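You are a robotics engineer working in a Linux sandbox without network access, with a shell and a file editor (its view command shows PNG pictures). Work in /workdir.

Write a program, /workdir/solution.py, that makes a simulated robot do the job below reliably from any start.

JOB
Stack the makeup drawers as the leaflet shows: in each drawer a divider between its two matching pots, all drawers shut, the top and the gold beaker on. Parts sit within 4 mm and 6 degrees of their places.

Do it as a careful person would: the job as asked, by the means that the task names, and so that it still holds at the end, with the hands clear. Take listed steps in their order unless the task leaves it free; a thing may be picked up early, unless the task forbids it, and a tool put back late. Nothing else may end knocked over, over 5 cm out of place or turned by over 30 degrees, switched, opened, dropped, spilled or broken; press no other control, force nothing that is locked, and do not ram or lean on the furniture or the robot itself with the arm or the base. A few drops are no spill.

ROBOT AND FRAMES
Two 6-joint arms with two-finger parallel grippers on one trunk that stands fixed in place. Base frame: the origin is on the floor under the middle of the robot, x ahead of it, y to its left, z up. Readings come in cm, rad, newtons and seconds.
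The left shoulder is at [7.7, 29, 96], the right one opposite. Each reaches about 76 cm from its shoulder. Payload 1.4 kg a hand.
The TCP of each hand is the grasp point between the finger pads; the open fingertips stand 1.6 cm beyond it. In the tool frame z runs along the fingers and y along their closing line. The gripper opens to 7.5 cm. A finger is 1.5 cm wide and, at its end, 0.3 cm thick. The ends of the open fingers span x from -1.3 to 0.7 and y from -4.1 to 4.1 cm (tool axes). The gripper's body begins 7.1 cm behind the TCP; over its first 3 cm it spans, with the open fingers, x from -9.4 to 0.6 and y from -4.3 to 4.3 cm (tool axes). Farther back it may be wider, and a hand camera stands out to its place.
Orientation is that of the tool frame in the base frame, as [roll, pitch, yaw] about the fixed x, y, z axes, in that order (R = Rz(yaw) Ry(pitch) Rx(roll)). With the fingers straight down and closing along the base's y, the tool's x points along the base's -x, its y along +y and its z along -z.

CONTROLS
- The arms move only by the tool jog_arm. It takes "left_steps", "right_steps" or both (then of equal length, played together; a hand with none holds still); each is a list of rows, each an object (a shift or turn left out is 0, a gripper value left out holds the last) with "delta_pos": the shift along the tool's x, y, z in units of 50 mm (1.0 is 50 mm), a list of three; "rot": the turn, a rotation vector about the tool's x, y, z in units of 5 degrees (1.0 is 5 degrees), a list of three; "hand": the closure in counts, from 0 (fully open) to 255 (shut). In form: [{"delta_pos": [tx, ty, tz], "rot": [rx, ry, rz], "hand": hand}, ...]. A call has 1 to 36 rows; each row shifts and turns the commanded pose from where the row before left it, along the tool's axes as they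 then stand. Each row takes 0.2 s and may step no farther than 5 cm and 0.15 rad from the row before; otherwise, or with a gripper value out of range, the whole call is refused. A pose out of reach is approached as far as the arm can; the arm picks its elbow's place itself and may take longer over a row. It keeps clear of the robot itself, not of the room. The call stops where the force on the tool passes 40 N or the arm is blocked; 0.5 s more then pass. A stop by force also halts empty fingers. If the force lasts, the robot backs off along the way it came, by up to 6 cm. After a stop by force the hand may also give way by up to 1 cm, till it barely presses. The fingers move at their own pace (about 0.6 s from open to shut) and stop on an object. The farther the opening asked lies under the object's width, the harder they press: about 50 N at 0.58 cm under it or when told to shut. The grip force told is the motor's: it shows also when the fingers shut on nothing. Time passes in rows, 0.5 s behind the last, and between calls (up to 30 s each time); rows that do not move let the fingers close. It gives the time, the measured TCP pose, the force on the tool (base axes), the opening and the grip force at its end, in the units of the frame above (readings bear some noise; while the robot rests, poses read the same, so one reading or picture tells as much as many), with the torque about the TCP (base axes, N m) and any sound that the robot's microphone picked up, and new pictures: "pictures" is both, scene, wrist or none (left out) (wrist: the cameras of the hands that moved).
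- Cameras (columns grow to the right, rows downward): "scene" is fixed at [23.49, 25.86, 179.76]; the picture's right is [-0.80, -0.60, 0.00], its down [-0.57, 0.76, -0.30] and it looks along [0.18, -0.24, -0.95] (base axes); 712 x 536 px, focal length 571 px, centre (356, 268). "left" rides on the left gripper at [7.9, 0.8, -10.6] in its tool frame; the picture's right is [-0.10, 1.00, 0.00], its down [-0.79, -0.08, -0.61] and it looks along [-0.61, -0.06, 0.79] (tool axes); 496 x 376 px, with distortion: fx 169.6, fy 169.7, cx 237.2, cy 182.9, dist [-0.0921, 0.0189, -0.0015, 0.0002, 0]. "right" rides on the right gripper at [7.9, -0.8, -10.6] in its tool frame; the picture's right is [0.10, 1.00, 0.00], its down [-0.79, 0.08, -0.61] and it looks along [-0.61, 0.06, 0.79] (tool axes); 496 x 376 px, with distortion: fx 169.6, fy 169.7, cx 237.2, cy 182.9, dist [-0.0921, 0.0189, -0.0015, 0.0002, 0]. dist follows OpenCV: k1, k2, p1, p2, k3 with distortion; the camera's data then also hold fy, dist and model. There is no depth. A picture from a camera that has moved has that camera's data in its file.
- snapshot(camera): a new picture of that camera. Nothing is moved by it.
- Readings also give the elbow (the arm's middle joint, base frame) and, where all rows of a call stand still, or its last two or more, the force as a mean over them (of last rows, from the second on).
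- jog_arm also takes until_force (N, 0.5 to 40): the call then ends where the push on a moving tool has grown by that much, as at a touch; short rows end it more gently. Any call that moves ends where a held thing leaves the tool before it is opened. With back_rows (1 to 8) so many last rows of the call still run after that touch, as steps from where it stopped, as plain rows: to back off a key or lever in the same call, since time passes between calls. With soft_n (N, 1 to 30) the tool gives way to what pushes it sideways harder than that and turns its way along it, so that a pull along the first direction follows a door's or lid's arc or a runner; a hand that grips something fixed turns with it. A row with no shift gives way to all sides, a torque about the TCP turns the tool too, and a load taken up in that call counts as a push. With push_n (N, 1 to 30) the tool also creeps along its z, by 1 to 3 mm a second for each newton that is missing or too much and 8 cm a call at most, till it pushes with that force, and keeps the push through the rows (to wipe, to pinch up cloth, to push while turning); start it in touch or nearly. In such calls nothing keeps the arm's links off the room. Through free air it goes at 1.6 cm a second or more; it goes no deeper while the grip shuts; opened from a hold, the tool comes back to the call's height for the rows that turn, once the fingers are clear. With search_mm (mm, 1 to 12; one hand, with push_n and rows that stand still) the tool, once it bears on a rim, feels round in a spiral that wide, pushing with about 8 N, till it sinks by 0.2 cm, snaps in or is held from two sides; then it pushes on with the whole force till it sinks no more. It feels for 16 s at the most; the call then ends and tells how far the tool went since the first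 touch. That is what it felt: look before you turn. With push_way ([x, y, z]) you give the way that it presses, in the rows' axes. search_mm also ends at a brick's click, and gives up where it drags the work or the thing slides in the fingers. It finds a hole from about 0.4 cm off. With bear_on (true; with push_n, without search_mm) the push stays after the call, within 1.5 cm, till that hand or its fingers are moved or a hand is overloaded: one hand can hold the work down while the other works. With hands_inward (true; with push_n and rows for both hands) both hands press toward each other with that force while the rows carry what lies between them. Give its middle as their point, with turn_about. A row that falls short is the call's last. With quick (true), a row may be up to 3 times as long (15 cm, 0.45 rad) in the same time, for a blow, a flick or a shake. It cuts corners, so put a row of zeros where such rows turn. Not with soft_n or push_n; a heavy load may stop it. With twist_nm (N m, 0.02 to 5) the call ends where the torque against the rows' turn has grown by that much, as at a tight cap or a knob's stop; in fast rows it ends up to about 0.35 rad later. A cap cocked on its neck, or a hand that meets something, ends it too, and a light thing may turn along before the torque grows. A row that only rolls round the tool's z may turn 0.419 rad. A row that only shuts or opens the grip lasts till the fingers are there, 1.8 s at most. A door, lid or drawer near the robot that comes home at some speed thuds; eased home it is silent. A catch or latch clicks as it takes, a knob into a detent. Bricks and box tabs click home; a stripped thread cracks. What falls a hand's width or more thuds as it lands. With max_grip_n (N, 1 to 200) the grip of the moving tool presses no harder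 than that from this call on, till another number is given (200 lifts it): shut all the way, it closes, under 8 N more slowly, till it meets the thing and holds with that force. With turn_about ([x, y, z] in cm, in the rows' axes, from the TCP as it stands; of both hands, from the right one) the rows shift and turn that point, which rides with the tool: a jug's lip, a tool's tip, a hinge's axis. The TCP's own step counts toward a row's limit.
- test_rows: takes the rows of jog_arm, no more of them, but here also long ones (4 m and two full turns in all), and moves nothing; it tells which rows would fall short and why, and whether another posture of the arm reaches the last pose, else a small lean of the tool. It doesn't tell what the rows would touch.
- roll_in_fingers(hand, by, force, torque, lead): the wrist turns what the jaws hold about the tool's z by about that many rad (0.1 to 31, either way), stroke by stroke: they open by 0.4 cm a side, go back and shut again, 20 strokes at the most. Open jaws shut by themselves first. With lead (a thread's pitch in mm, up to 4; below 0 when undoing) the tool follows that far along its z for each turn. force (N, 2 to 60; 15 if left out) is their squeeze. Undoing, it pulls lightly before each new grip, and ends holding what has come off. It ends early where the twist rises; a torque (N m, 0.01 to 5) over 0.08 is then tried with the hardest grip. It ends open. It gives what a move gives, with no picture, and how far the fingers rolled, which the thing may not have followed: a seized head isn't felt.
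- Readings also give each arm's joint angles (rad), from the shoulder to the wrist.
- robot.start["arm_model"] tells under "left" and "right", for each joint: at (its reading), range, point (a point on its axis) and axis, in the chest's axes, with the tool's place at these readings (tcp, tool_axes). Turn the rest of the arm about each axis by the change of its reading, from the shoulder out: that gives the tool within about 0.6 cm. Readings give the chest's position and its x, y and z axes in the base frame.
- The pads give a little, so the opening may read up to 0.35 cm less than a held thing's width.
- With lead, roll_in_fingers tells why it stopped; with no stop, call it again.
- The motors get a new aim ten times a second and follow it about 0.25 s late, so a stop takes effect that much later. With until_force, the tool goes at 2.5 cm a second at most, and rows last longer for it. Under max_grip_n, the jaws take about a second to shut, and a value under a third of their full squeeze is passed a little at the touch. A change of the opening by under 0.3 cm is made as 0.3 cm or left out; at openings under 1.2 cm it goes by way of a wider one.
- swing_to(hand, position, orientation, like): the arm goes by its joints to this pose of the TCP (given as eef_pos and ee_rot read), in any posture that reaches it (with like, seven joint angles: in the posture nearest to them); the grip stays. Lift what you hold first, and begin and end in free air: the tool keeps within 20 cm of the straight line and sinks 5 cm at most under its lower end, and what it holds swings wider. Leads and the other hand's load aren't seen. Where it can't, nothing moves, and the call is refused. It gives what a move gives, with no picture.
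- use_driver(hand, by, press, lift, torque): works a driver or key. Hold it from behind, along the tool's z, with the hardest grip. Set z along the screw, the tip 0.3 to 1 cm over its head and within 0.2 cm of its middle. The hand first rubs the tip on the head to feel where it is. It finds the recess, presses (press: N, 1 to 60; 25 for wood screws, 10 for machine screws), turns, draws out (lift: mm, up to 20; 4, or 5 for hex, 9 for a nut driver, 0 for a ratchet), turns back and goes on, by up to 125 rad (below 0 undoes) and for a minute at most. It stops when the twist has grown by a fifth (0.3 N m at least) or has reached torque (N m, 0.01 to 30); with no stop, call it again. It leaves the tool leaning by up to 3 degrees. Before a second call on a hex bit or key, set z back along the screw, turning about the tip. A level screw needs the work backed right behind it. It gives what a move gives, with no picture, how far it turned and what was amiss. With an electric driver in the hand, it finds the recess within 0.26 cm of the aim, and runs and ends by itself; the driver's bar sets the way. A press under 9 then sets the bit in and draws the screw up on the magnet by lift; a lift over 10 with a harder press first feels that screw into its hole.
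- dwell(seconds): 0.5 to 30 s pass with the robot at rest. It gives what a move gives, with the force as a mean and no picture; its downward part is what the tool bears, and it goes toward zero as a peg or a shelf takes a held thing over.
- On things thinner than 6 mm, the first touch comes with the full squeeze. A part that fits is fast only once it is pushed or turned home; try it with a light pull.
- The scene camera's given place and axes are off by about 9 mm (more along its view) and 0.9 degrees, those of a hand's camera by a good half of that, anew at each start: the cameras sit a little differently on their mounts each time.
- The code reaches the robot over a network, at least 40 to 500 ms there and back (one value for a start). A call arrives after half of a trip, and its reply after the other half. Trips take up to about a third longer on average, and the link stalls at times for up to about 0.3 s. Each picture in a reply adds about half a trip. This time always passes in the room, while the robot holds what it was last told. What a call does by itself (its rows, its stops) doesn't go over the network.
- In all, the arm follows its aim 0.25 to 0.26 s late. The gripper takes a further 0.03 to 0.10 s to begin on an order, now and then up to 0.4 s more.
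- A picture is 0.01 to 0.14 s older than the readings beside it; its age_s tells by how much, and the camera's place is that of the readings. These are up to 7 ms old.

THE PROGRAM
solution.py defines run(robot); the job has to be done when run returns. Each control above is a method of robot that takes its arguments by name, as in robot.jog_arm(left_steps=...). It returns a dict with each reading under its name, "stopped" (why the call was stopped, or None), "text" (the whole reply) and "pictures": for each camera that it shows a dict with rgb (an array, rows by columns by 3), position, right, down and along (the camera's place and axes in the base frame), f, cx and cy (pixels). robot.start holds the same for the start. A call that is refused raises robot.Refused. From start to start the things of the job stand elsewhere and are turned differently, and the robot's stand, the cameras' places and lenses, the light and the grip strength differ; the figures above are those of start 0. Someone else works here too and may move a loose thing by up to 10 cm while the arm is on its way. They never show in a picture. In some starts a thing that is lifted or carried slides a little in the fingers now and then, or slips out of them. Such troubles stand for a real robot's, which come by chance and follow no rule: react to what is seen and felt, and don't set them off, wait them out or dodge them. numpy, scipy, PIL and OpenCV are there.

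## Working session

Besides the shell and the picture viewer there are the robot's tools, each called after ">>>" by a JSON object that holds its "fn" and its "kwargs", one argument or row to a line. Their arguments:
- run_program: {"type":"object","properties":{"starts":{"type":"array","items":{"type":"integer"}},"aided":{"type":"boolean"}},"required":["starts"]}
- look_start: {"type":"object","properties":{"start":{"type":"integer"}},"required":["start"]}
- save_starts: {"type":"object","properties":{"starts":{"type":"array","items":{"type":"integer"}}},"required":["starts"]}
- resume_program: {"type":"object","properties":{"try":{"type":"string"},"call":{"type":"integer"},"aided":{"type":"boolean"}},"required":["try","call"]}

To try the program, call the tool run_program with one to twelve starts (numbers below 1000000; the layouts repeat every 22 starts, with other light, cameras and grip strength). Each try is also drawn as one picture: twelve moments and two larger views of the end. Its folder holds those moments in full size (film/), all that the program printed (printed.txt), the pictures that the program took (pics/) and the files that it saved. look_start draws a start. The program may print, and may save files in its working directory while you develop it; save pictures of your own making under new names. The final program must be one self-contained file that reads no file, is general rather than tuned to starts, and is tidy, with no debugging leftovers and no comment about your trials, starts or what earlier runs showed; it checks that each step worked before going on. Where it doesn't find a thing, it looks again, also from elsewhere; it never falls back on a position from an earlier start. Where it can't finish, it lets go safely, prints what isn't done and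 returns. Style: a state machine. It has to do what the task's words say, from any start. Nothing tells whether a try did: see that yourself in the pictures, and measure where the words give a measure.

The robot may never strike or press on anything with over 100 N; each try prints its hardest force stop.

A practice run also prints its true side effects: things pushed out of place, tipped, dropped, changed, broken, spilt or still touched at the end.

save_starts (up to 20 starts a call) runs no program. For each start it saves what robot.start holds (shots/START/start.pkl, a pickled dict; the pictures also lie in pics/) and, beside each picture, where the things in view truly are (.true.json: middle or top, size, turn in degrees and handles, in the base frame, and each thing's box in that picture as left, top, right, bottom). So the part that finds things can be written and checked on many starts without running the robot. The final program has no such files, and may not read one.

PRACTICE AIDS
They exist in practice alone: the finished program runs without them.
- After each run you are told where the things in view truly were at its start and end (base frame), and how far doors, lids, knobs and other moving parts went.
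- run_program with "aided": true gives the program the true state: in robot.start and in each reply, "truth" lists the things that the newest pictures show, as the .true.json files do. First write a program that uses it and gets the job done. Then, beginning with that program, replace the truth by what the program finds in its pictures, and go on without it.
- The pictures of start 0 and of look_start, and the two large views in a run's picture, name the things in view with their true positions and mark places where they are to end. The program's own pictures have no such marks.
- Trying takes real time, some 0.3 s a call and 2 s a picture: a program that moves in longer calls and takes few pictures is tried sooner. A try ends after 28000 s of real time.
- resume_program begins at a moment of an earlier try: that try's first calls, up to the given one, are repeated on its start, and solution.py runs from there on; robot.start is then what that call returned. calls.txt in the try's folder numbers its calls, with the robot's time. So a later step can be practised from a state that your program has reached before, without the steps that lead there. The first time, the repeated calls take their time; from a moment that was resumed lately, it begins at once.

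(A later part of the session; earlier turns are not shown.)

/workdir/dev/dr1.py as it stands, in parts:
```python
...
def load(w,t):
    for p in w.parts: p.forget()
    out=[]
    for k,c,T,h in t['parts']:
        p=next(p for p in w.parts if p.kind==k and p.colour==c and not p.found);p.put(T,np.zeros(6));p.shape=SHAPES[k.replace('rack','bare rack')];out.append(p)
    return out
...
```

>>> {"fn": "run_program", "kwargs": {
  "starts": [4411,4412,4413,4414,4415,4416,4417,4418,4419,4420,4421,4429]
}}

```text
start 4411: the program ran to its end; ended at 1022 s after 291 calls; force stops 0; side effects: none; picture: runs/039_start4411/film.png
truly, at the start (base frame, cm): drawer tower base middle [33.4, 8.1, 78.0], turned 132.0 degrees; makeup drawer middle [51.2, 46.1, 76.6], turned -91.0 degrees; drawer divider middle [54.7, -6.4, 76.7], turned -91.0 degrees; face balm pot middle [38.7, -5.2, 76.1], turned -91.0 degrees; face balm pot middle [46.0, -13.0, 76.1], turned 138.0 degrees; stacking frame middle [64.2, 28.4, 77.5], turned -91.0 degrees; makeup drawer middle [51.4, 24.6, 76.6], turned 174.0 degrees; drawer divider middle [54.6, -10.4, 76.7], turned -91.0 degrees; eye shadow pot middle [38.5, -19.2, 76.1], turned -91.0 degrees; eye shadow pot middle [45.7, -5.3, 76.1], turned -91.0 degrees; stacking frame middle [39.2, 28.8, 77.5], turned -91.0 degrees; makeup drawer middle [39.4, 46.3, 76.6], turned -91.0 degrees; drawer divider middle [54.6, -14.4, 76.7], turned -91.0 degrees; lip balm pot middle [38.6, -12.2, 76.1], turned -91.0 degrees; lip balm pot middle [45.5, -19.3, 76.1], turned -91.0 degrees; tower top middle [64.5, 45.9, 76.7], turned -91.0 degrees
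truly, at the end (base frame, cm): drawer tower base middle [42.9, 8.0, 78.1], turned -105.0 degrees; makeup drawer middle [41.8, 8.2, 78.3], turned -105.0 degrees; stacking frame middle [42.9, 7.9, 87.9], turned -105.0 degrees; makeup drawer middle [41.8, 8.1, 82.9], turned -105.0 degrees; stacking frame middle [42.9, 7.9, 83.3], turned -105.0 degrees; makeup drawer middle [41.9, 8.2, 87.5], turned -105.0 degrees; lip balm pot middle [43.3, 10.9, 87.4], turned -137.0 degrees; lip balm pot middle [41.8, 5.3, 87.4], turned -30.0 degrees; tower top middle [42.9, 7.9, 91.7], turned -105.0 degrees; brush beaker middle [43.8, 11.1, 93.9], turned 73.0 degrees

start 4412: the program ran to its end; ended at 878 s after 284 calls; force stops 0; side effects: none; picture: runs/039_start4412/film.png
truly, at the start (base frame, cm): drawer tower base middle [65.5, -7.5, 78.1], turned -96.0 degrees; makeup drawer middle [53.0, 29.5, 76.6], turned -88.0 degrees; drawer divider middle [59.0, -22.8, 76.7], turned -88.0 degrees; face balm pot middle [41.2, -23.3, 76.1], turned 47.0 degrees; face balm pot middle [50.3, -29.1, 76.1], turned -88.0 degrees; stacking frame middle [68.3, 10.6, 77.5], turned 90.0 degrees; makeup drawer middle [54.4, 12.1, 76.6], turned -88.0 degrees; drawer divider middle [59.2, -26.8, 76.7], turned -88.0 degrees; eye shadow pot middle [43.5, -36.3, 76.1], turned -88.0 degrees; eye shadow pot middle [48.1, -22.3, 76.1], turned 52.0 degrees; stacking frame middle [39.8, 14.0, 77.5], turned 30.0 degrees; makeup drawer middle [41.2, 29.1, 76.6], turned -88.0 degrees; drawer divider middle [59.3, -30.8, 76.7], turned -88.0 degrees; lip balm pot middle [43.3, -29.3, 76.1], turned -88.0 degrees; lip balm pot middle [50.5, -36.1, 76.1], turned -88.0 degrees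; tower top middle [66.3, 30.0, 76.7], turned -88.0 degrees
truly, at the end (base frame, cm): drawer tower base middle [45.4, -7.2, 78.1], turned -90.0 degrees; makeup drawer middle [44.3, -7.3, 78.3], turned -90.0 degrees; drawer divider middle [45.2, -7.2, 78.4], turned -90.0 degrees; stacking frame middle [68.4, 10.6, 77.5], turned 90.0 degrees; makeup drawer middle [44.4, -7.3, 82.9], turned -90.0 degrees; drawer divider middle [59.2, -26.8, 76.7], turned -88.0 degrees; eye shadow pot middle [43.5, -36.3, 76.1], turned -88.0 degrees; eye shadow pot middle [48.2, -22.3, 76.1], turned 52.0 degrees; stacking frame middle [45.5, -7.3, 83.3], turned -90.0 degrees; makeup drawer middle [41.2, 29.1, 76.6], turned -88.0 degrees; drawer divider middle [59.4, -30.8, 76.7], turned -88.0 degrees; lip balm pot middle [43.3, -29.3, 76.1], turned -88.0 degrees; lip balm pot middle [50.5, -36.1, 76.1], turned -88.0 degrees; tower top middle [66.3, 30.0, 76.7], turned -88.0 degrees; brush beaker middle [46.7, -42.3, 78.3], turned 72.0 degrees; divider holder middle [59.2, -26.9, 75.4], turned -88.0 degrees
Not done: blue drawer at 6 cm, white divider at 7 cm, blue pot at 7 cm, blue pot at 7 cm, wood frame at 10 cm, pink drawer at 11 cm, white divider at 11 cm, pink pot at 11 cm, pink pot at 11 cm, wood top at 15 cm, gold beaker at 16 cm

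start 4413: the program ran to its end; ended at 956 s after 262 calls; force stops 0; side effects: none; picture: runs/039_start4413/film.png
truly, at the start (base frame, cm): drawer tower base middle [62.6, -1.0, 78.1], turned 162.0 degrees; makeup drawer middle [50.7, 35.5, 76.6], turned -90.0 degrees; drawer divider middle [55.0, -17.0, 76.7], turned -90.0 degrees; face balm pot middle [37.8, -17.2, 76.1], turned 104.0 degrees; face balm pot middle [46.0, -23.0, 76.1], turned -90.0 degrees; stacking frame middle [64.0, 18.0, 77.5], turned -90.0 degrees; makeup drawer middle [51.5, 18.0, 76.6], turned -90.0 degrees; drawer divider middle [55.0, -21.0, 76.7], turned -90.0 degrees; eye shadow pot middle [39.0, -30.0, 76.1], turned -90.0 degrees; eye shadow pot middle [46.0, -16.0, 76.1], turned -90.0 degrees; stacking frame middle [33.1, 11.0, 77.4], turned 5.0 degrees; makeup drawer middle [38.9, 35.5, 76.6], turned -90.0 degrees; drawer divider middle [55.0, -25.0, 76.7], turned -90.0 degrees; lip balm pot middle [39.0, -23.0, 76.1], turned -90.0 degrees; lip balm pot middle [46.0, -30.0, 76.1], turned -90.0 degrees; tower top middle [64.0, 35.5, 76.7], turned -90.0 degrees
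truly, at the end (base frame, cm): drawer tower base middle [41.5, -4.0, 78.1], turned -89.0 degrees; makeup drawer middle [40.4, -3.9, 78.3], turned -89.0 degrees; drawer divider middle [41.2, -3.9, 78.4], turned -89.0 degrees; stacking frame middle [41.6, -4.0, 87.9], turned -90.0 degrees; makeup drawer middle [40.5, -4.0, 82.9], turned -90.0 degrees; drawer divider middle [41.4, -3.9, 87.6], turned -90.0 degrees; eye shadow pot middle [41.3, -1.0, 82.8], turned -2.0 degrees; eye shadow pot middle [41.4, -6.8, 82.8], turned 50.0 degrees; stacking frame middle [41.5, -4.0, 83.3], turned -90.0 degrees; makeup drawer middle [40.5, -3.9, 87.5], turned -90.0 degrees; drawer divider middle [41.3, -4.0, 83.0], turned -90.0 degrees; lip balm pot middle [41.2, -1.0, 87.4], turned -7.0 degrees; lip balm pot middle [41.4, -6.9, 87.4], turned 14.0 degrees; tower top middle [41.6, -4.0, 91.7], turned -90.0 degrees; brush beaker middle [41.7, -0.7, 93.9], turned -48.0 degrees; divider holder middle [55.1, -21.0, 75.4], turned -90.0 degrees

start 4414: the program ran to its end; ended at 836 s after 261 calls; force stops 0; side effects: none; picture: runs/039_start4414/film.png
truly, at the start (base frame, cm): drawer tower base middle [58.8, -1.7, 78.1], turned -102.0 degrees; makeup drawer middle [50.9, 33.1, 76.6], turned -89.0 degrees; drawer divider middle [55.9, -19.3, 76.7], turned -89.0 degrees; face balm pot middle [39.9, -18.5, 76.1], turned -89.0 degrees; face balm pot middle [46.9, -25.4, 76.1], turned -89.0 degrees; stacking frame middle [64.4, 15.8, 77.5], turned -89.0 degrees; makeup drawer middle [51.9, 15.7, 76.6], turned -89.0 degrees; drawer divider middle [55.9, -23.3, 76.7], turned -89.0 degrees; eye shadow pot middle [40.0, -32.5, 76.1], turned -89.0 degrees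; eye shadow pot middle [46.9, -18.4, 76.1], turned -89.0 degrees; stacking frame middle [34.8, 12.6, 77.5], turned -88.0 degrees; makeup drawer middle [39.1, 33.0, 76.6], turned -89.0 degrees; drawer divider middle [56.0, -27.3, 76.7], turned -89.0 degrees; lip balm pot middle [38.3, -26.5, 76.1], turned 150.0 degrees; lip balm pot middle [46.9, -33.5, 76.1], turned 24.0 degrees; tower top middle [64.2, 33.3, 76.7], turned -89.0 degrees
truly, at the end (base frame, cm): drawer tower base middle [46.8, -2.8, 78.1], turned -104.0 degrees; makeup drawer middle [45.7, -2.6, 78.3], turned -105.0 degrees; drawer divider middle [46.7, -2.6, 87.6], turned -105.0 degrees; stacking frame middle [46.8, -2.8, 83.3], turned -105.0 degrees; makeup drawer middle [45.8, -2.5, 82.9], turned -105.0 degrees; drawer divider middle [46.6, -2.7, 83.0], turned -105.0 degrees; stacking frame middle [46.9, -2.8, 87.9], turned -105.0 degrees; makeup drawer middle [45.8, -2.4, 87.5], turned -105.0 degrees; drawer divider middle [46.5, -2.7, 78.4], turned -105.0 degrees; lip balm pot middle [47.4, 0.3, 87.4], turned -134.0 degrees; lip balm pot middle [45.8, -5.4, 87.4], turned 55.0 degrees; tower top middle [46.9, -2.8, 91.7], turned -105.0 degrees; brush beaker middle [47.8, 0.4, 93.9], turned -40.0 degrees; divider holder middle [55.9, -23.3, 75.4], turned -89.0 degrees

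start 4415: the program ran to its end; ended at 1190 s after 354 calls; force stops 0; side effects: none; picture: runs/039_start4415/film.png
truly, at the start (base frame, cm): drawer tower base middle [66.8, -3.8, 78.1], turned 2.0 degrees; makeup drawer middle [55.1, 29.9, 76.6], turned -90.0 degrees; drawer divider middle [59.1, -22.6, 76.7], turned -90.0 degrees; face balm pot middle [43.1, -21.5, 76.1], turned -90.0 degrees; face balm pot middle [50.1, -28.5, 76.1], turned -90.0 degrees; stacking frame middle [68.3, 12.4, 77.5], turned -90.0 degrees; makeup drawer middle [54.1, 14.0, 76.6], turned -92.0 degrees; drawer divider middle [59.1, -26.6, 76.7], turned -90.0 degrees; eye shadow pot middle [43.0, -35.5, 76.1], turned -90.0 degrees; eye shadow pot middle [50.1, -21.5, 76.1], turned -90.0 degrees; stacking frame middle [39.8, 9.8, 77.5], turned 71.0 degrees; makeup drawer middle [43.3, 30.0, 76.6], turned -90.0 degrees; drawer divider middle [59.1, -30.6, 76.7], turned -90.0 degrees; lip balm pot middle [41.5, -29.4, 76.1], turned 138.0 degrees; lip balm pot middle [50.0, -35.5, 76.1], turned -90.0 degrees; tower top middle [68.4, 29.9, 76.7], turned -90.0 degrees
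truly, at the end (base frame, cm): drawer tower base middle [44.9, -8.6, 78.1], turned -90.0 degrees; makeup drawer middle [43.9, -8.7, 78.3], turned -90.0 degrees; stacking frame middle [45.0, -8.5, 87.9], turned -90.0 degrees; makeup drawer middle [43.9, -8.5, 82.9], turned -90.0 degrees; drawer divider middle [44.7, -8.6, 87.6], turned -90.0 degrees; eye shadow pot middle [44.7, -5.5, 82.8], turned 11.0 degrees; stacking frame middle [45.0, -8.6, 83.3], turned -90.0 degrees; makeup drawer middle [43.9, -8.6, 87.5], turned -90.0 degrees; drawer divider middle [44.8, -8.5, 83.0], turned -90.0 degrees; lip balm pot middle [44.7, -5.6, 87.4], turned -129.0 degrees; lip balm pot middle [44.7, -11.3, 87.4], turned 10.0 degrees; tower top middle [45.0, -8.5, 91.7], turned -90.0 degrees; brush beaker middle [45.1, -5.2, 93.9], turned -156.0 degrees

start 4416: the program ran to its end; ended at 910 s after 279 calls; force stops 0; side effects: none; picture: runs/039_start4416/film.png
truly, at the start (base frame, cm): drawer tower base middle [56.1, -3.3, 78.1], turned 59.0 degrees; makeup drawer middle [47.4, 35.9, 76.6], turned -91.0 degrees; drawer divider middle [51.2, -16.7, 76.7], turned -91.0 degrees; face balm pot middle [35.3, -15.5, 76.1], turned -91.0 degrees; face balm pot middle [42.2, -22.6, 76.1], turned -91.0 degrees; stacking frame middle [60.1, 15.4, 77.5], turned -92.0 degrees; makeup drawer middle [48.1, 18.4, 76.6], turned -91.0 degrees; drawer divider middle [51.2, -20.7, 76.7], turned -91.0 degrees; eye shadow pot middle [35.1, -29.5, 76.1], turned -91.0 degrees; eye shadow pot middle [42.3, -15.6, 76.1], turned -91.0 degrees; stacking frame middle [33.8, 16.2, 77.5], turned -40.0 degrees; makeup drawer middle [35.6, 36.0, 76.6], turned -91.0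 degrees; drawer divider middle [51.2, -24.7, 76.7], turned -91.0 degrees; lip balm pot middle [35.2, -22.5, 76.1], turned -91.0 degrees; lip balm pot middle [42.1, -29.6, 76.1], turned -91.0 degrees; tower top middle [61.9, 34.9, 76.7], turned 111.0 degrees
truly, at the end (base frame, cm): drawer tower base middle [40.1, -2.5, 78.1], turned 0.0 degrees; makeup drawer middle [40.0, -3.5, 78.3], turned 0.0 degrees; drawer divider middle [40.0, -2.8, 78.4], turned 0.0 degrees; stacking frame middle [40.1, -2.4, 87.9], turned -1.0 degrees; makeup drawer middle [40.0, -3.5, 82.9], turned -1.0 degrees; drawer divider middle [40.0, -2.7, 83.0], turned 0.0 degrees; eye shadow pot middle [37.1, -2.7, 82.8], turned -117.0 degrees; stacking frame middle [40.1, -2.5, 83.3], turned -1.0 degrees; makeup drawer middle [40.1, -3.5, 87.5], turned -1.0 degrees; drawer divider middle [40.1, -2.7, 87.6], turned 0.0 degrees; lip balm pot middle [37.2, -2.7, 87.4], turned -107.0 degrees; lip balm pot middle [43.2, -2.7, 87.4], turned -139.0 degrees; tower top middle [40.1, -2.4, 91.7], turned -1.0 degrees; brush beaker middle [36.8, -2.3, 93.9], turned 85.0 degrees; divider holder middle [51.2, -20.6, 75.4], turned -92.0 degrees; red t-shirt middle [55.3, 56.4, 78.4], its own corners (two of the hem, then the upper outer ends) [[56.0, 47.0, 74.3], [53.4, 57.4, 74.2], [68.1, 48.3, 75.2], [49.3, 49.5, 74.1]], the middle of its top edge [58.4, 67.4, 74.5], 12% lying open

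start 4417: the program ran to its end; ended at 973 s after 271 calls; force stops 0; side effects: none; picture: runs/039_start4417/film.png
truly, at the start (base frame, cm): drawer tower base middle [58.7, 0.4, 78.1], turned -153.0 degrees; makeup drawer middle [50.0, 34.3, 76.6], turned -89.0 degrees; drawer divider middle [55.4, -18.1, 76.7], turned -89.0 degrees; face balm pot middle [39.4, -17.4, 76.1], turned -89.0 degrees; face balm pot middle [46.5, -24.3, 76.1], turned -89.0 degrees; stacking frame middle [63.6, 17.1, 77.5], turned -89.0 degrees; makeup drawer middle [51.1, 16.8, 76.6], turned -89.0 degrees; drawer divider middle [55.5, -22.1, 76.7], turned -89.0 degrees; eye shadow pot middle [39.7, -31.4, 76.1], turned -89.0 degrees; eye shadow pot middle [46.4, -17.3, 76.1], turned -89.0 degrees; stacking frame middle [37.4, 10.1, 77.5], turned -75.0 degrees; makeup drawer middle [38.2, 34.0, 76.6], turned -89.0 degrees; drawer divider middle [55.5, -26.1, 76.7], turned -89.0 degrees; lip balm pot middle [39.5, -24.4, 76.1], turned -89.0 degrees; lip balm pot middle [46.6, -31.3, 76.1], turned -89.0 degrees; tower top middle [63.3, 34.6, 76.7], turned -89.0 degrees
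truly, at the end (base frame, cm): drawer tower base middle [50.8, -3.6, 78.1], turned -104.0 degrees; makeup drawer middle [49.7, -3.4, 78.3], turned -104.0 degrees; drawer divider middle [50.7, -3.5, 83.0], turned -104.0 degrees; stacking frame middle [50.9, -3.7, 87.9], turned -104.0 degrees; makeup drawer middle [49.9, -3.3, 82.9], turned -104.0 degrees; drawer divider middle [50.5, -3.6, 78.4], turned -104.0 degrees; stacking frame middle [50.9, -3.6, 83.3], turned -104.0 degrees; makeup drawer middle [49.8, -3.4, 87.5], turned -104.0 degrees; drawer divider middle [50.7, -3.6, 87.6], turned -104.0 degrees; lip balm pot middle [51.4, -0.7, 87.4], turned -30.0 degrees; lip balm pot middle [49.9, -6.4, 87.4], turned -3.0 degrees; tower top middle [50.9, -3.7, 91.7], turned -104.0 degrees; brush beaker middle [51.7, -0.5, 93.9], turned -56.0 degrees; divider holder middle [55.5, -22.2, 75.4], turned -89.0 degrees

start 4418: the program ran to its end; ended at 1059 s after 336 calls; force stops 0; side effects: none; picture: runs/039_start4418/film.png
truly, at the start (base frame, cm): drawer tower base middle [55.5, -6.1, 78.1], turned -46.0 degrees; makeup drawer middle [46.4, 30.1, 76.6], turned -91.0 degrees; drawer divider middle [50.0, -22.5, 76.7], turned -91.0 degrees; face balm pot middle [34.0, -21.3, 76.1], turned -91.0 degrees; face balm pot middle [42.5, -29.7, 76.1], turned -159.0 degrees; stacking frame middle [59.4, 12.4, 77.5], turned -91.0 degrees; makeup drawer middle [46.9, 12.6, 76.6], turned -91.0 degrees; drawer divider middle [50.0, -26.5, 76.7], turned -91.0 degrees; eye shadow pot middle [33.9, -35.3, 76.1], turned -91.0 degrees; eye shadow pot middle [41.0, -21.4, 76.1], turned -91.0 degrees; stacking frame middle [29.7, 13.8, 77.5],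 turned 127.0 degrees; makeup drawer middle [34.6, 30.2, 76.6], turned -91.0 degrees; drawer divider middle [49.9, -30.5, 76.7], turned -91.0 degrees; lip balm pot middle [33.9, -28.3, 76.1], turned -91.0 degrees; lip balm pot middle [40.9, -35.4, 76.1], turned -91.0 degrees; tower top middle [59.7, 29.9, 76.7], turned -91.0 degrees
truly, at the end (base frame, cm): drawer tower base middle [39.8, -5.7, 78.1], turned -105.0 degrees; makeup drawer middle [38.7, -5.5, 78.3], turned -105.0 degrees; drawer divider middle [39.6, -5.6, 83.0], turned -105.0 degrees; stacking frame middle [39.8, -5.6, 87.9], turned -106.0 degrees; makeup drawer middle [38.8, -5.4, 82.9], turned -106.0 degrees; stacking frame middle [39.8, -5.7, 83.3], turned -106.0 degrees; makeup drawer middle [38.8, -5.4, 87.5], turned -106.0 degrees; drawer divider middle [39.6, -5.6, 87.6], turned -106.0 degrees; tower top middle [39.9, -5.6, 91.7], turned -106.0 degrees; brush beaker middle [40.8, -2.5, 93.9], turned -46.0 degrees; divider holder middle [50.0, -26.5, 75.4], turned -91.0 degrees; red t-shirt middle [55.3, 51.4, 78.4], its own corners (two of the hem, then the upper outer ends) [[56.0, 42.0, 74.3], [53.4, 52.4, 74.2], [68.1, 43.3, 75.2], [49.3, 44.5, 74.1]], the middle of its top edge [58.4, 62.4, 74.5], 12% lying open

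start 4419: the program ran to its end; ended at 940 s after 274 calls; force stops 0; side effects: none; picture: runs/039_start4419/film.png
truly, at the start (base frame, cm): drawer tower base middle [52.1, 1.2, 78.1], turned -6.0 degrees; makeup drawer middle [52.0, 33.9, 76.6], turned -91.0 degrees; drawer divider middle [55.7, -18.6, 76.7], turned -91.0 degrees; face balm pot middle [39.7, -17.4, 76.1], turned -91.0 degrees; face balm pot middle [48.2, -24.1, 76.1], turned -149.0 degrees; stacking frame middle [65.1, 16.3, 77.5], turned -91.0 degrees; makeup drawer middle [52.6, 16.4, 76.6], turned -91.0 degrees; drawer divider middle [55.6, -22.6, 76.7], turned -91.0 degrees; eye shadow pot middle [39.5, -31.4, 76.1], turned -91.0 degrees; eye shadow pot middle [46.7, -17.5, 76.1], turned -91.0 degrees; stacking frame middle [38.7, 18.1, 77.5], turned 9.0 degrees; makeup drawer middle [40.2, 34.1, 76.6], turned -91.0 degrees; drawer divider middle [55.6, -26.6, 76.7], turned -91.0 degrees; lip balm pot middle [39.6, -24.4, 76.1], turned -91.0 degrees; lip balm pot middle [47.4, -30.9, 76.1], turned 167.0 degrees; tower top middle [65.3, 33.8, 76.7], turned -91.0 degrees
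truly, at the end (base frame, cm): drawer tower base middle [42.5, -2.5, 78.1], turned -92.0 degrees; makeup drawer middle [41.5, -2.5, 78.3], turned -92.0 degrees; drawer divider middle [42.3, -2.4, 87.6], turned -93.0 degrees; stacking frame middle [42.6, -2.5, 87.9], turned -93.0 degrees; makeup drawer middle [41.5, -2.4, 82.9], turned -92.0 degrees; drawer divider middle [42.3, -2.6, 78.4], turned -92.0 degrees; eye shadow pot middle [42.4, 0.5, 82.8], turned -15.0 degrees; stacking frame middle [42.5, -2.5, 83.3], turned -93.0 degrees; makeup drawer middle [41.5, -2.4, 87.5], turned -93.0 degrees; drawer divider middle [42.3, -2.4, 83.0], turned -92.0 degrees; lip balm pot middle [42.2, -5.4, 87.4], turned -4.0 degrees; lip balm pot middle [42.4, 0.5, 87.4], turned -106.0 degrees; tower top middle [42.6, -2.5, 91.7], turned -93.0 degrees; brush beaker middle [42.8, 0.9, 93.9], turned -62.0 degrees; divider holder middle [55.6, -22.6, 75.4], turned -91.0 degrees

start 4420: the program ran to its end; ended at 861 s after 257 calls; force stops 0; side effects: none; picture: runs/039_start4420/film.png
truly, at the start (base frame, cm): drawer tower base middle [60.1, -1.8, 78.1], turned 51.0 degrees; makeup drawer middle [50.4, 35.5, 76.6], turned -90.0 degrees; drawer divider middle [54.8, -17.0, 76.7], turned -90.0 degrees; face balm pot middle [38.8, -16.0, 76.1], turned -90.0 degrees; face balm pot middle [47.6, -24.0, 76.1], turned -104.0 degrees; stacking frame middle [63.7, 18.0, 77.5], turned -90.0 degrees; makeup drawer middle [51.2, 18.0, 76.6], turned -90.0 degrees; drawer divider middle [54.8, -21.0, 76.7], turned -90.0 degrees; eye shadow pot middle [38.8, -30.0, 76.1], turned -90.0 degrees; eye shadow pot middle [45.8, -16.0, 76.1], turned -90.0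 degrees; stacking frame middle [38.1, 15.0, 77.5], turned 91.0 degrees; makeup drawer middle [38.6, 35.5, 76.6], turned -90.0 degrees; drawer divider middle [54.8, -25.0, 76.7], turned -90.0 degrees; lip balm pot middle [38.8, -23.0, 76.1], turned -90.0 degrees; lip balm pot middle [45.8, -30.0, 76.1], turned -90.0 degrees; tower top middle [63.7, 35.5, 76.7], turned -90.0 degrees
truly, at the end (base frame, cm): drawer tower base middle [44.4, -4.4, 78.1], turned 179.0 degrees; makeup drawer middle [44.4, -3.3, 78.3], turned 179.0 degrees; stacking frame middle [44.3, -4.4, 87.9], turned 179.0 degrees; makeup drawer middle [44.5, -3.3, 82.9], turned 179.0 degrees; stacking frame middle [44.4, -4.4, 83.3], turned 179.0 degrees; makeup drawer middle [44.4, -3.4, 87.5], turned 179.0 degrees; lip balm pot middle [47.4, -4.2, 87.4], turned -98.0 degrees; lip balm pot middle [41.4, -4.0, 87.4], turned -77.0 degrees; tower top middle [44.3, -4.4, 91.7], turned 179.0 degrees; brush beaker middle [47.6, -4.5, 93.9], turned -62.0 degrees; divider holder middle [54.8, -20.8, 75.4], turned -90.0 degrees

start 4421: the program ran to its end; ended at 923 s after 281 calls; force stops 0; side effects: none; picture: runs/039_start4421/film.png
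truly, at the start (base frame, cm): drawer tower base middle [61.4, -4.7, 78.1], turned -143.0 degrees; makeup drawer middle [50.0, 34.1, 76.6], turned -89.0 degrees; drawer divider middle [55.3, -18.3, 76.7], turned -89.0 degrees; face balm pot middle [39.3, -17.7, 76.1], turned -89.0 degrees; face balm pot middle [46.5, -24.5, 76.1], turned -89.0 degrees; stacking frame middle [63.7, 16.8, 77.5], turned -89.0 degrees; makeup drawer middle [51.4, 19.3, 76.6], turned 15.0 degrees; drawer divider middle [55.4, -22.3, 76.7], turned -89.0 degrees; eye shadow pot middle [39.6, -31.6, 76.1], turned -89.0 degrees; eye shadow pot middle [46.3, -17.5, 76.1], turned -89.0 degrees; stacking frame middle [31.9, 12.6, 77.3], turned 26.0 degrees; makeup drawer middle [38.2, 33.8, 76.6], turned -89.0 degrees; drawer divider middle [55.5, -26.3, 76.7], turned -89.0 degrees; lip balm pot middle [39.5, -24.7, 76.1], turned -89.0 degrees; lip balm pot middle [46.6, -31.5, 76.1], turned -89.0 degrees; tower top middle [63.3, 34.3, 76.7], turned -89.0 degrees
truly, at the end (base frame, cm): drawer tower base middle [40.9, -3.1, 78.1], turned -90.0 degrees; makeup drawer middle [39.8, -3.2, 78.3], turned -90.0 degrees; drawer divider middle [40.6, -3.2, 78.4], turned -90.0 degrees; stacking frame middle [40.9, -3.2, 87.9], turned -89.0 degrees; makeup drawer middle [39.8, -3.2, 82.9], turned -90.0 degrees; drawer divider middle [40.7, -3.2, 83.0], turned -90.0 degrees; eye shadow pot middle [40.6, -6.0, 82.8], turned -4.0 degrees; eye shadow pot middle [40.5, -0.2, 82.8], turned -8.0 degrees; stacking frame middle [40.9, -3.1, 83.3], turned -90.0 degrees; makeup drawer middle [39.9, -3.2, 87.5], turned -89.0 degrees; drawer divider middle [40.7, -3.1, 87.6], turned -90.0 degrees; lip balm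 pot middle [40.7, -6.0, 87.4], turned 14.0 degrees; tower top middle [41.0, -3.2, 91.7], turned -89.0 degrees; brush beaker middle [41.0, 0.1, 93.9], turned -38.0 degrees; divider holder middle [55.4, -22.3, 75.4], turned -89.0 degrees

start 4429: the program ran to its end; ended at 810 s after 258 calls; force stops 0; side effects: none; picture: runs/039_start4429/film.png
truly, at the start (base frame, cm): drawer tower base middle [50.8, -4.6, 78.1], turned 142.0 degrees; makeup drawer middle [41.2, 30.3, 76.6], turned -91.0 degrees; drawer divider middle [44.2, -22.3, 76.7], turned -91.0 degrees; face balm pot middle [28.2, -20.9, 76.1], turned -91.0 degrees; face balm pot middle [35.1, -28.1, 76.1], turned -91.0 degrees; stacking frame middle [54.0, 12.5, 77.5], turned -91.0 degrees; makeup drawer middle [41.5, 12.8, 76.6], turned -91.0 degrees; drawer divider middle [44.1, -26.3, 76.7], turned -91.0 degrees; eye shadow pot middle [27.9, -34.9, 76.1], turned -91.0 degrees; eye shadow pot middle [34.4, -20.1, 76.1], turned 176.0 degrees; stacking frame middle [20.3, 15.0, 77.2], turned -70.0 degrees; makeup drawer middle [29.4, 30.5, 76.6], turned -91.0 degrees; drawer divider middle [44.0, -30.3, 76.7], turned -91.0 degrees; lip balm pot middle [28.1, -27.9, 76.1], turned -91.0 degrees; lip balm pot middle [34.9, -35.1, 76.1], turned -91.0 degrees; tower top middle [54.5, 29.9, 76.7], turned -91.0 degrees
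truly, at the end (base frame, cm): drawer tower base middle [31.0, -5.4, 78.1], turned -89.0 degrees; makeup drawer middle [30.0, -5.5, 78.3], turned -89.0 degrees; stacking frame middle [31.0, -5.5, 83.3], turned -89.0 degrees; makeup drawer middle [30.0, -5.5, 82.9], turned -89.0 degrees; stacking frame middle [31.0, -5.4, 87.9], turned -89.0 degrees; makeup drawer middle [29.9, -5.4, 87.5], turned -89.0 degrees; tower top middle [31.0, -5.4, 91.7], turned -89.0 degrees; brush beaker middle [31.1, -2.1, 93.9], turned -65.0 degrees; divider holder middle [44.1, -26.3, 75.4], turned -91.0 degrees; red t-shirt middle [50.2, 51.4, 78.4], its own corners (two of the hem, then the upper outer ends) [[51.0, 42.0, 74.3], [48.4, 52.4, 74.2], [63.1, 43.3, 75.2], [44.3, 44.5, 74.1]], the middle of its top edge [53.4, 62.4, 74.5], 12% lying open; green felt board middle [41.1, -6.2, 74.4], turned -91.0 degrees
```

```bash
cd /workdir; cat > /tmp/p2.py <<'E'
import json,glob,sys,numpy as np
from scipy.spatial.transform import Rotation as R
out=[]
for f in sorted(glob.glob(f'runs/{sys.argv[1]}/pics/*.json'))[int(sys.argv[2]):int(sys.argv[3])]:
    n,side=f.split('/')[-1][:-5].split('_')[:2]
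    if side=='scene' or 'true' in f: out.append(n+'S'); continue
    s=1 if side=='left' else -1
    ax=np.array([[-0.10*s, 1.00, 0.00],[-0.79, -0.08*s, -0.61],[-0.61, -0.06*s, 0.79]]).T
    u,_,v=np.linalg.svd(ax); ax=u@v
    d=json.load(open(f)); C=np.array([d['right'],d['down'],d['along']]).T
    Rt=C@ax.T; p=np.array(d['position'])-Rt@np.array([7.9,.8*s,-10.6]); e=R.from_matrix(Rt@np.diag([-1,1,-1.])).as_euler('xyz',degrees=True)
    out.append('%s%s %.1f %.1f %.1f t%.0f y%.0f'%(n,side[0],*p,-e[1],e[2]))
print('; '.join(out))
E
python /tmp/p2.py 039_start4412 75 999
```

```text
116r 40.5 -4.7 82.1 t32 y89; 118r 40.6 -4.8 79.3 t32 y89; 119r 41.1 -4.9 79.3 t32 y89; 121r 41.1 -4.9 83.5 t32 y89; 122r 58.6 -22.7 83.9 t20 y0; 123r 58.8 -22.8 81.5 t20 y-0; 125r 58.7 -23.1 78.1 t21 y-1; 127r 58.5 -23.0 81.3 t21 y-0; 128r 44.3 -6.9 86.9 t19 y-2; 129r 44.5 -7.1 83.9 t16 y-2; 130r 44.3 -7.2 83.7 t15 y-2; 131r 44.4 -6.9 81.6 t19 y-2; 133r 44.2 -7.0 80.3 t19 y-2; 134r 44.4 -7.0 79.6 t19 y-2; 136r 44.4 -7.0 83.4 t19 y-2; 137r 40.7 -23.2 83.0 t12 y12; 138r 40.7 -23.3 81.0 t12 y12; 139r 40.8 -23.3 77.6 t12 y12; 142r 40.6 -23.4 80.9 t12 y12; 143r 44.8 -4.9 86.3 t14 y88; 144r 44.6 -4.6 83.3 t15 y89; 145r 44.8 -4.7 83.5 t16 y88; 146r 44.8 -4.7 81.6 t16 y88; 147r 44.7 -4.6 79.9 t16 y89; 148r 44.7 -4.5 79.5 t15 y89; 151r 44.8 -4.5 83.4 t16 y89; 152r 49.8 -28.8 82.9 t12 y1; 153r 49.8 -29.1 81.0 t12 y0; 154r 49.9 -29.4 77.5 t12 y0; 156r 49.7 -29.4 80.8 t12 y0; 157r 44.9 -10.6 85.9 t14 y88; 159r 44.8 -10.4 83.6 t15 y89; 160r 44.8 -10.4 81.6 t15 y89; 161r 44.9 -10.5 79.9 t16 y89; 162r 44.9 -10.4 79.9 t15 y89; 163r 44.9 -10.3 79.9 t15 y89; 164r 44.7 -10.4 79.4 t14 y88; 166r 44.9 -10.4 83.3 t14 y88; 167r 34.2 10.4 84.5 t14 y118; 169r 34.2 10.2 81.8 t14 y118; 170r 34.4 10.1 78.3 t14 y118; 172r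 34.2 9.6 81.3 t13 y118; 173r 44.0 -0.1 89.6 t10 y-2; 174r 44.3 -0.4 85.8 t10 y-2; 175r 44.3 -0.5 85.8 t10 y-2; 176r 44.3 -0.5 85.6 t10 y-2; 177r 44.2 -0.5 85.3 t10 y-2; 178r 44.1 -0.5 84.1 t10 y-2; 181r 44.3 -0.4 88.1 t10 y-2; 183l 51.6 15.5 82.8 t20 y-90; 184l 51.5 14.9 80.6 t20 y-90; 185l 54.6 17.9 82.8 t17 y-2; 187l 51.8 15.3 82.9 t19 y-89; 188l 51.8 15.2 81.0 t19 y-90; 189l 51.6 15.0 77.4 t19 y-90; 191l 51.2 15.1 80.3 t19 y-90; 192l 41.5 -3.1 92.8 t19 y-91; 193l 41.7 -2.7 88.6 t24 y-91; 194l 41.7 -2.6 88.5 t24 y-92; 195l 41.7 -2.6 88.6 t24 y-92; 197l 41.7 -2.9 88.3 t20 y-93; 198l 41.6 -2.8 88.7 t20 y-93; 199l 41.8 -2.6 88.6 t25 y-92; 200l 41.6 -2.5 88.6 t24 y-92; 201l 41.7 -2.5 88.6 t25 y-93; 202l 41.7 -2.9 88.3 t21 y-93; 203l 41.6 -2.8 88.9 t21 y-93; 204l 41.7 -2.6 88.6 t25 y-92; 205l 41.5 -2.6 88.6 t25 y-93; 206l 41.8 -3.0 88.3 t21 y-93; 208l 41.6 -2.9 88.7 t21 y-93; 209l 41.6 -2.9 88.6 t26 y-93; 210l 41.6 -2.8 88.7 t26 y-93; 211l 41.6 -2.7 88.6 t26 y-93; 212l 41.6 -2.7 88.6 t26 y-93; 213l 41.7 -2.5 88.6 t26 y-93; 214l 41.8 -2.9 88.3 t21 y-94; 215l 41.5 -2.7 88.5 t21 y-93; 216l 41.8 -2.5 88.6 t26 y-93; 217l 41.8 -3.0 88.3 t21 y-93; 218l 41.8 -2.9 88.4 t21 y-93; 221l 42.5 7.9 78.7 t18 y-4; 222l 42.8 7.7 78.2 t18 y-3; 223l 42.7 7.7 77.1 t18 y-4; 225l 43.1 7.5 81.0 t18 y-4; 227r 49.3 -8.3 89.5 t23 y88; 229r 49.2 -7.7 87.5 t23 y89; 231l 47.8 7.8 82.2 t35 y-4; 232l 48.2 7.9 80.3 t35 y-5; 233l 47.9 7.5 76.8 t35 y-5; 235l 47.6 7.8 79.9 t34 y-5; 236l 41.8 -8.2 91.8 t37 y-91; 237l 42.0 -7.9 88.8 t42 y-91; 240l 42.1 -8.6 87.5 t38 y-93; 241l 42.1 -8.6 87.9 t38 y-93; 242l 41.8 -8.2 88.4 t43 y-93; 243l 41.9 -8.2 88.5 t43 y-93; 244l 41.9 -8.1 88.5 t43 y-93; 245l 42.0 -8.1 88.5 t43 y-93; 246l 42.0 -8.1 88.5 t43 y-93; 247l 42.1 -8.4 87.5 t39 y-94; 248l 42.0 -8.2 88.2 t38 y-93; 249l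 42.3 -7.4 88.6 t41 y-92; 250l 42.1 -7.7 88.6 t42 y-92; 251l 42.1 -7.9 88.7 t42 y-93; 252l 42.1 -7.9 88.7 t42 y-93; 253l 42.0 -7.9 88.7 t42 y-93; 256l 42.1 -8.6 87.4 t38 y-93; 257l 41.9 -8.6 87.9 t38 y-93; 258l 41.7 -8.2 88.1 t43 y-92; 259l 41.7 -8.2 88.2 t43 y-93; 260l 41.7 -8.2 88.2 t43 y-93; 261l 41.8 -8.2 88.5 t43 y-93; 262l 41.8 -8.1 88.5 t43 y-93; 263l 42.2 -8.3 87.5 t39 y-93; 264l 42.1 -8.4 88.1 t39 y-92; 265l 42.3 -7.7 88.8 t43 y-92; 266l 42.2 -7.9 88.7 t42 y-92; 269l 42.4 -8.1 88.0 t38 y-93; 270l 42.2 -7.6 88.0 t37 y-92; 271l 47.7 8.3 77.9 t34 y-5; 272l 47.7 7.5 77.3 t35 y-5; 273l 47.8 7.5 76.6 t35 y-5; 275l 48.3 7.4 80.8 t36 y-4; 277r 49.7 -8.1 89.9 t22 y88; 278r 49.3 -7.6 87.5 t22 y88; 281l 42.7 7.6 82.3 t26 y-3; 282l 42.7 7.6 80.2 t25 y-3; 283l 42.5 7.4 76.8 t25 y-4; 285l 42.4 7.7 79.9 t25 y-3; 286l 41.5 -2.9 92.2 t28 y-92; 287l 41.8 -3.3 88.3 t34 y-92; 288l 41.5 -3.7 88.1 t34 y-92; 289l 41.4 -3.7 86.0 t28 y-93; 290l 41.6 -3.7 83.4 t29 y-93; 291l 42.2 -3.6 83.4 t28 y-92; 294l 42.0 -3.5 87.4 t28 y-92; 296r 41.6 -6.0 89.9 t22 y86; 297r 41.1 -5.1 87.7 t22 y88; 298r 41.2 -5.0 84.2 t22 y88; 300r 41.3 -5.3 84.4 t23 y88; 302r 41.2 -5.5 88.1 t23 y88; 303r 41.2 -4.9 90.3 t31 y89; 304r 41.1 -4.8 87.9 t31 y88; 305r 41.3 -5.0 84.5 t31 y88; 307r 41.3 -5.2 84.5 t32 y88; 309r 41.2 -5.6 88.4 t32 y88; 311r 41.1 -5.2 90.2 t23 y88; 312r 41.1 -5.1 88.1 t22 y88; 313r 41.2 -5.2 84.8 t22 y88; 315r 41.3 -5.4 84.9 t23 y88; 317r 41.5 -6.0 88.7 t23 y88; 318r 41.1 -5.1 90.2 t31 y88; 319r 41.2 -4.7 88.4 t31 y89; 320r 41.2 -4.9 84.6 t31 y88; 322r 41.3 -5.2 84.7 t33 y89; 324r 41.6 -5.6 88.6 t33 y88; 325r 41.3 -10.4 90.1 t13 y88; 326r 41.3 -10.8 88.0 t13 y88; 327r 41.2 -10.7 84.6 t13 y88; 329r 41.3 -11.0 84.6 t13 y88; 331r 41.3 -11.3 88.2 t13 y88
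```

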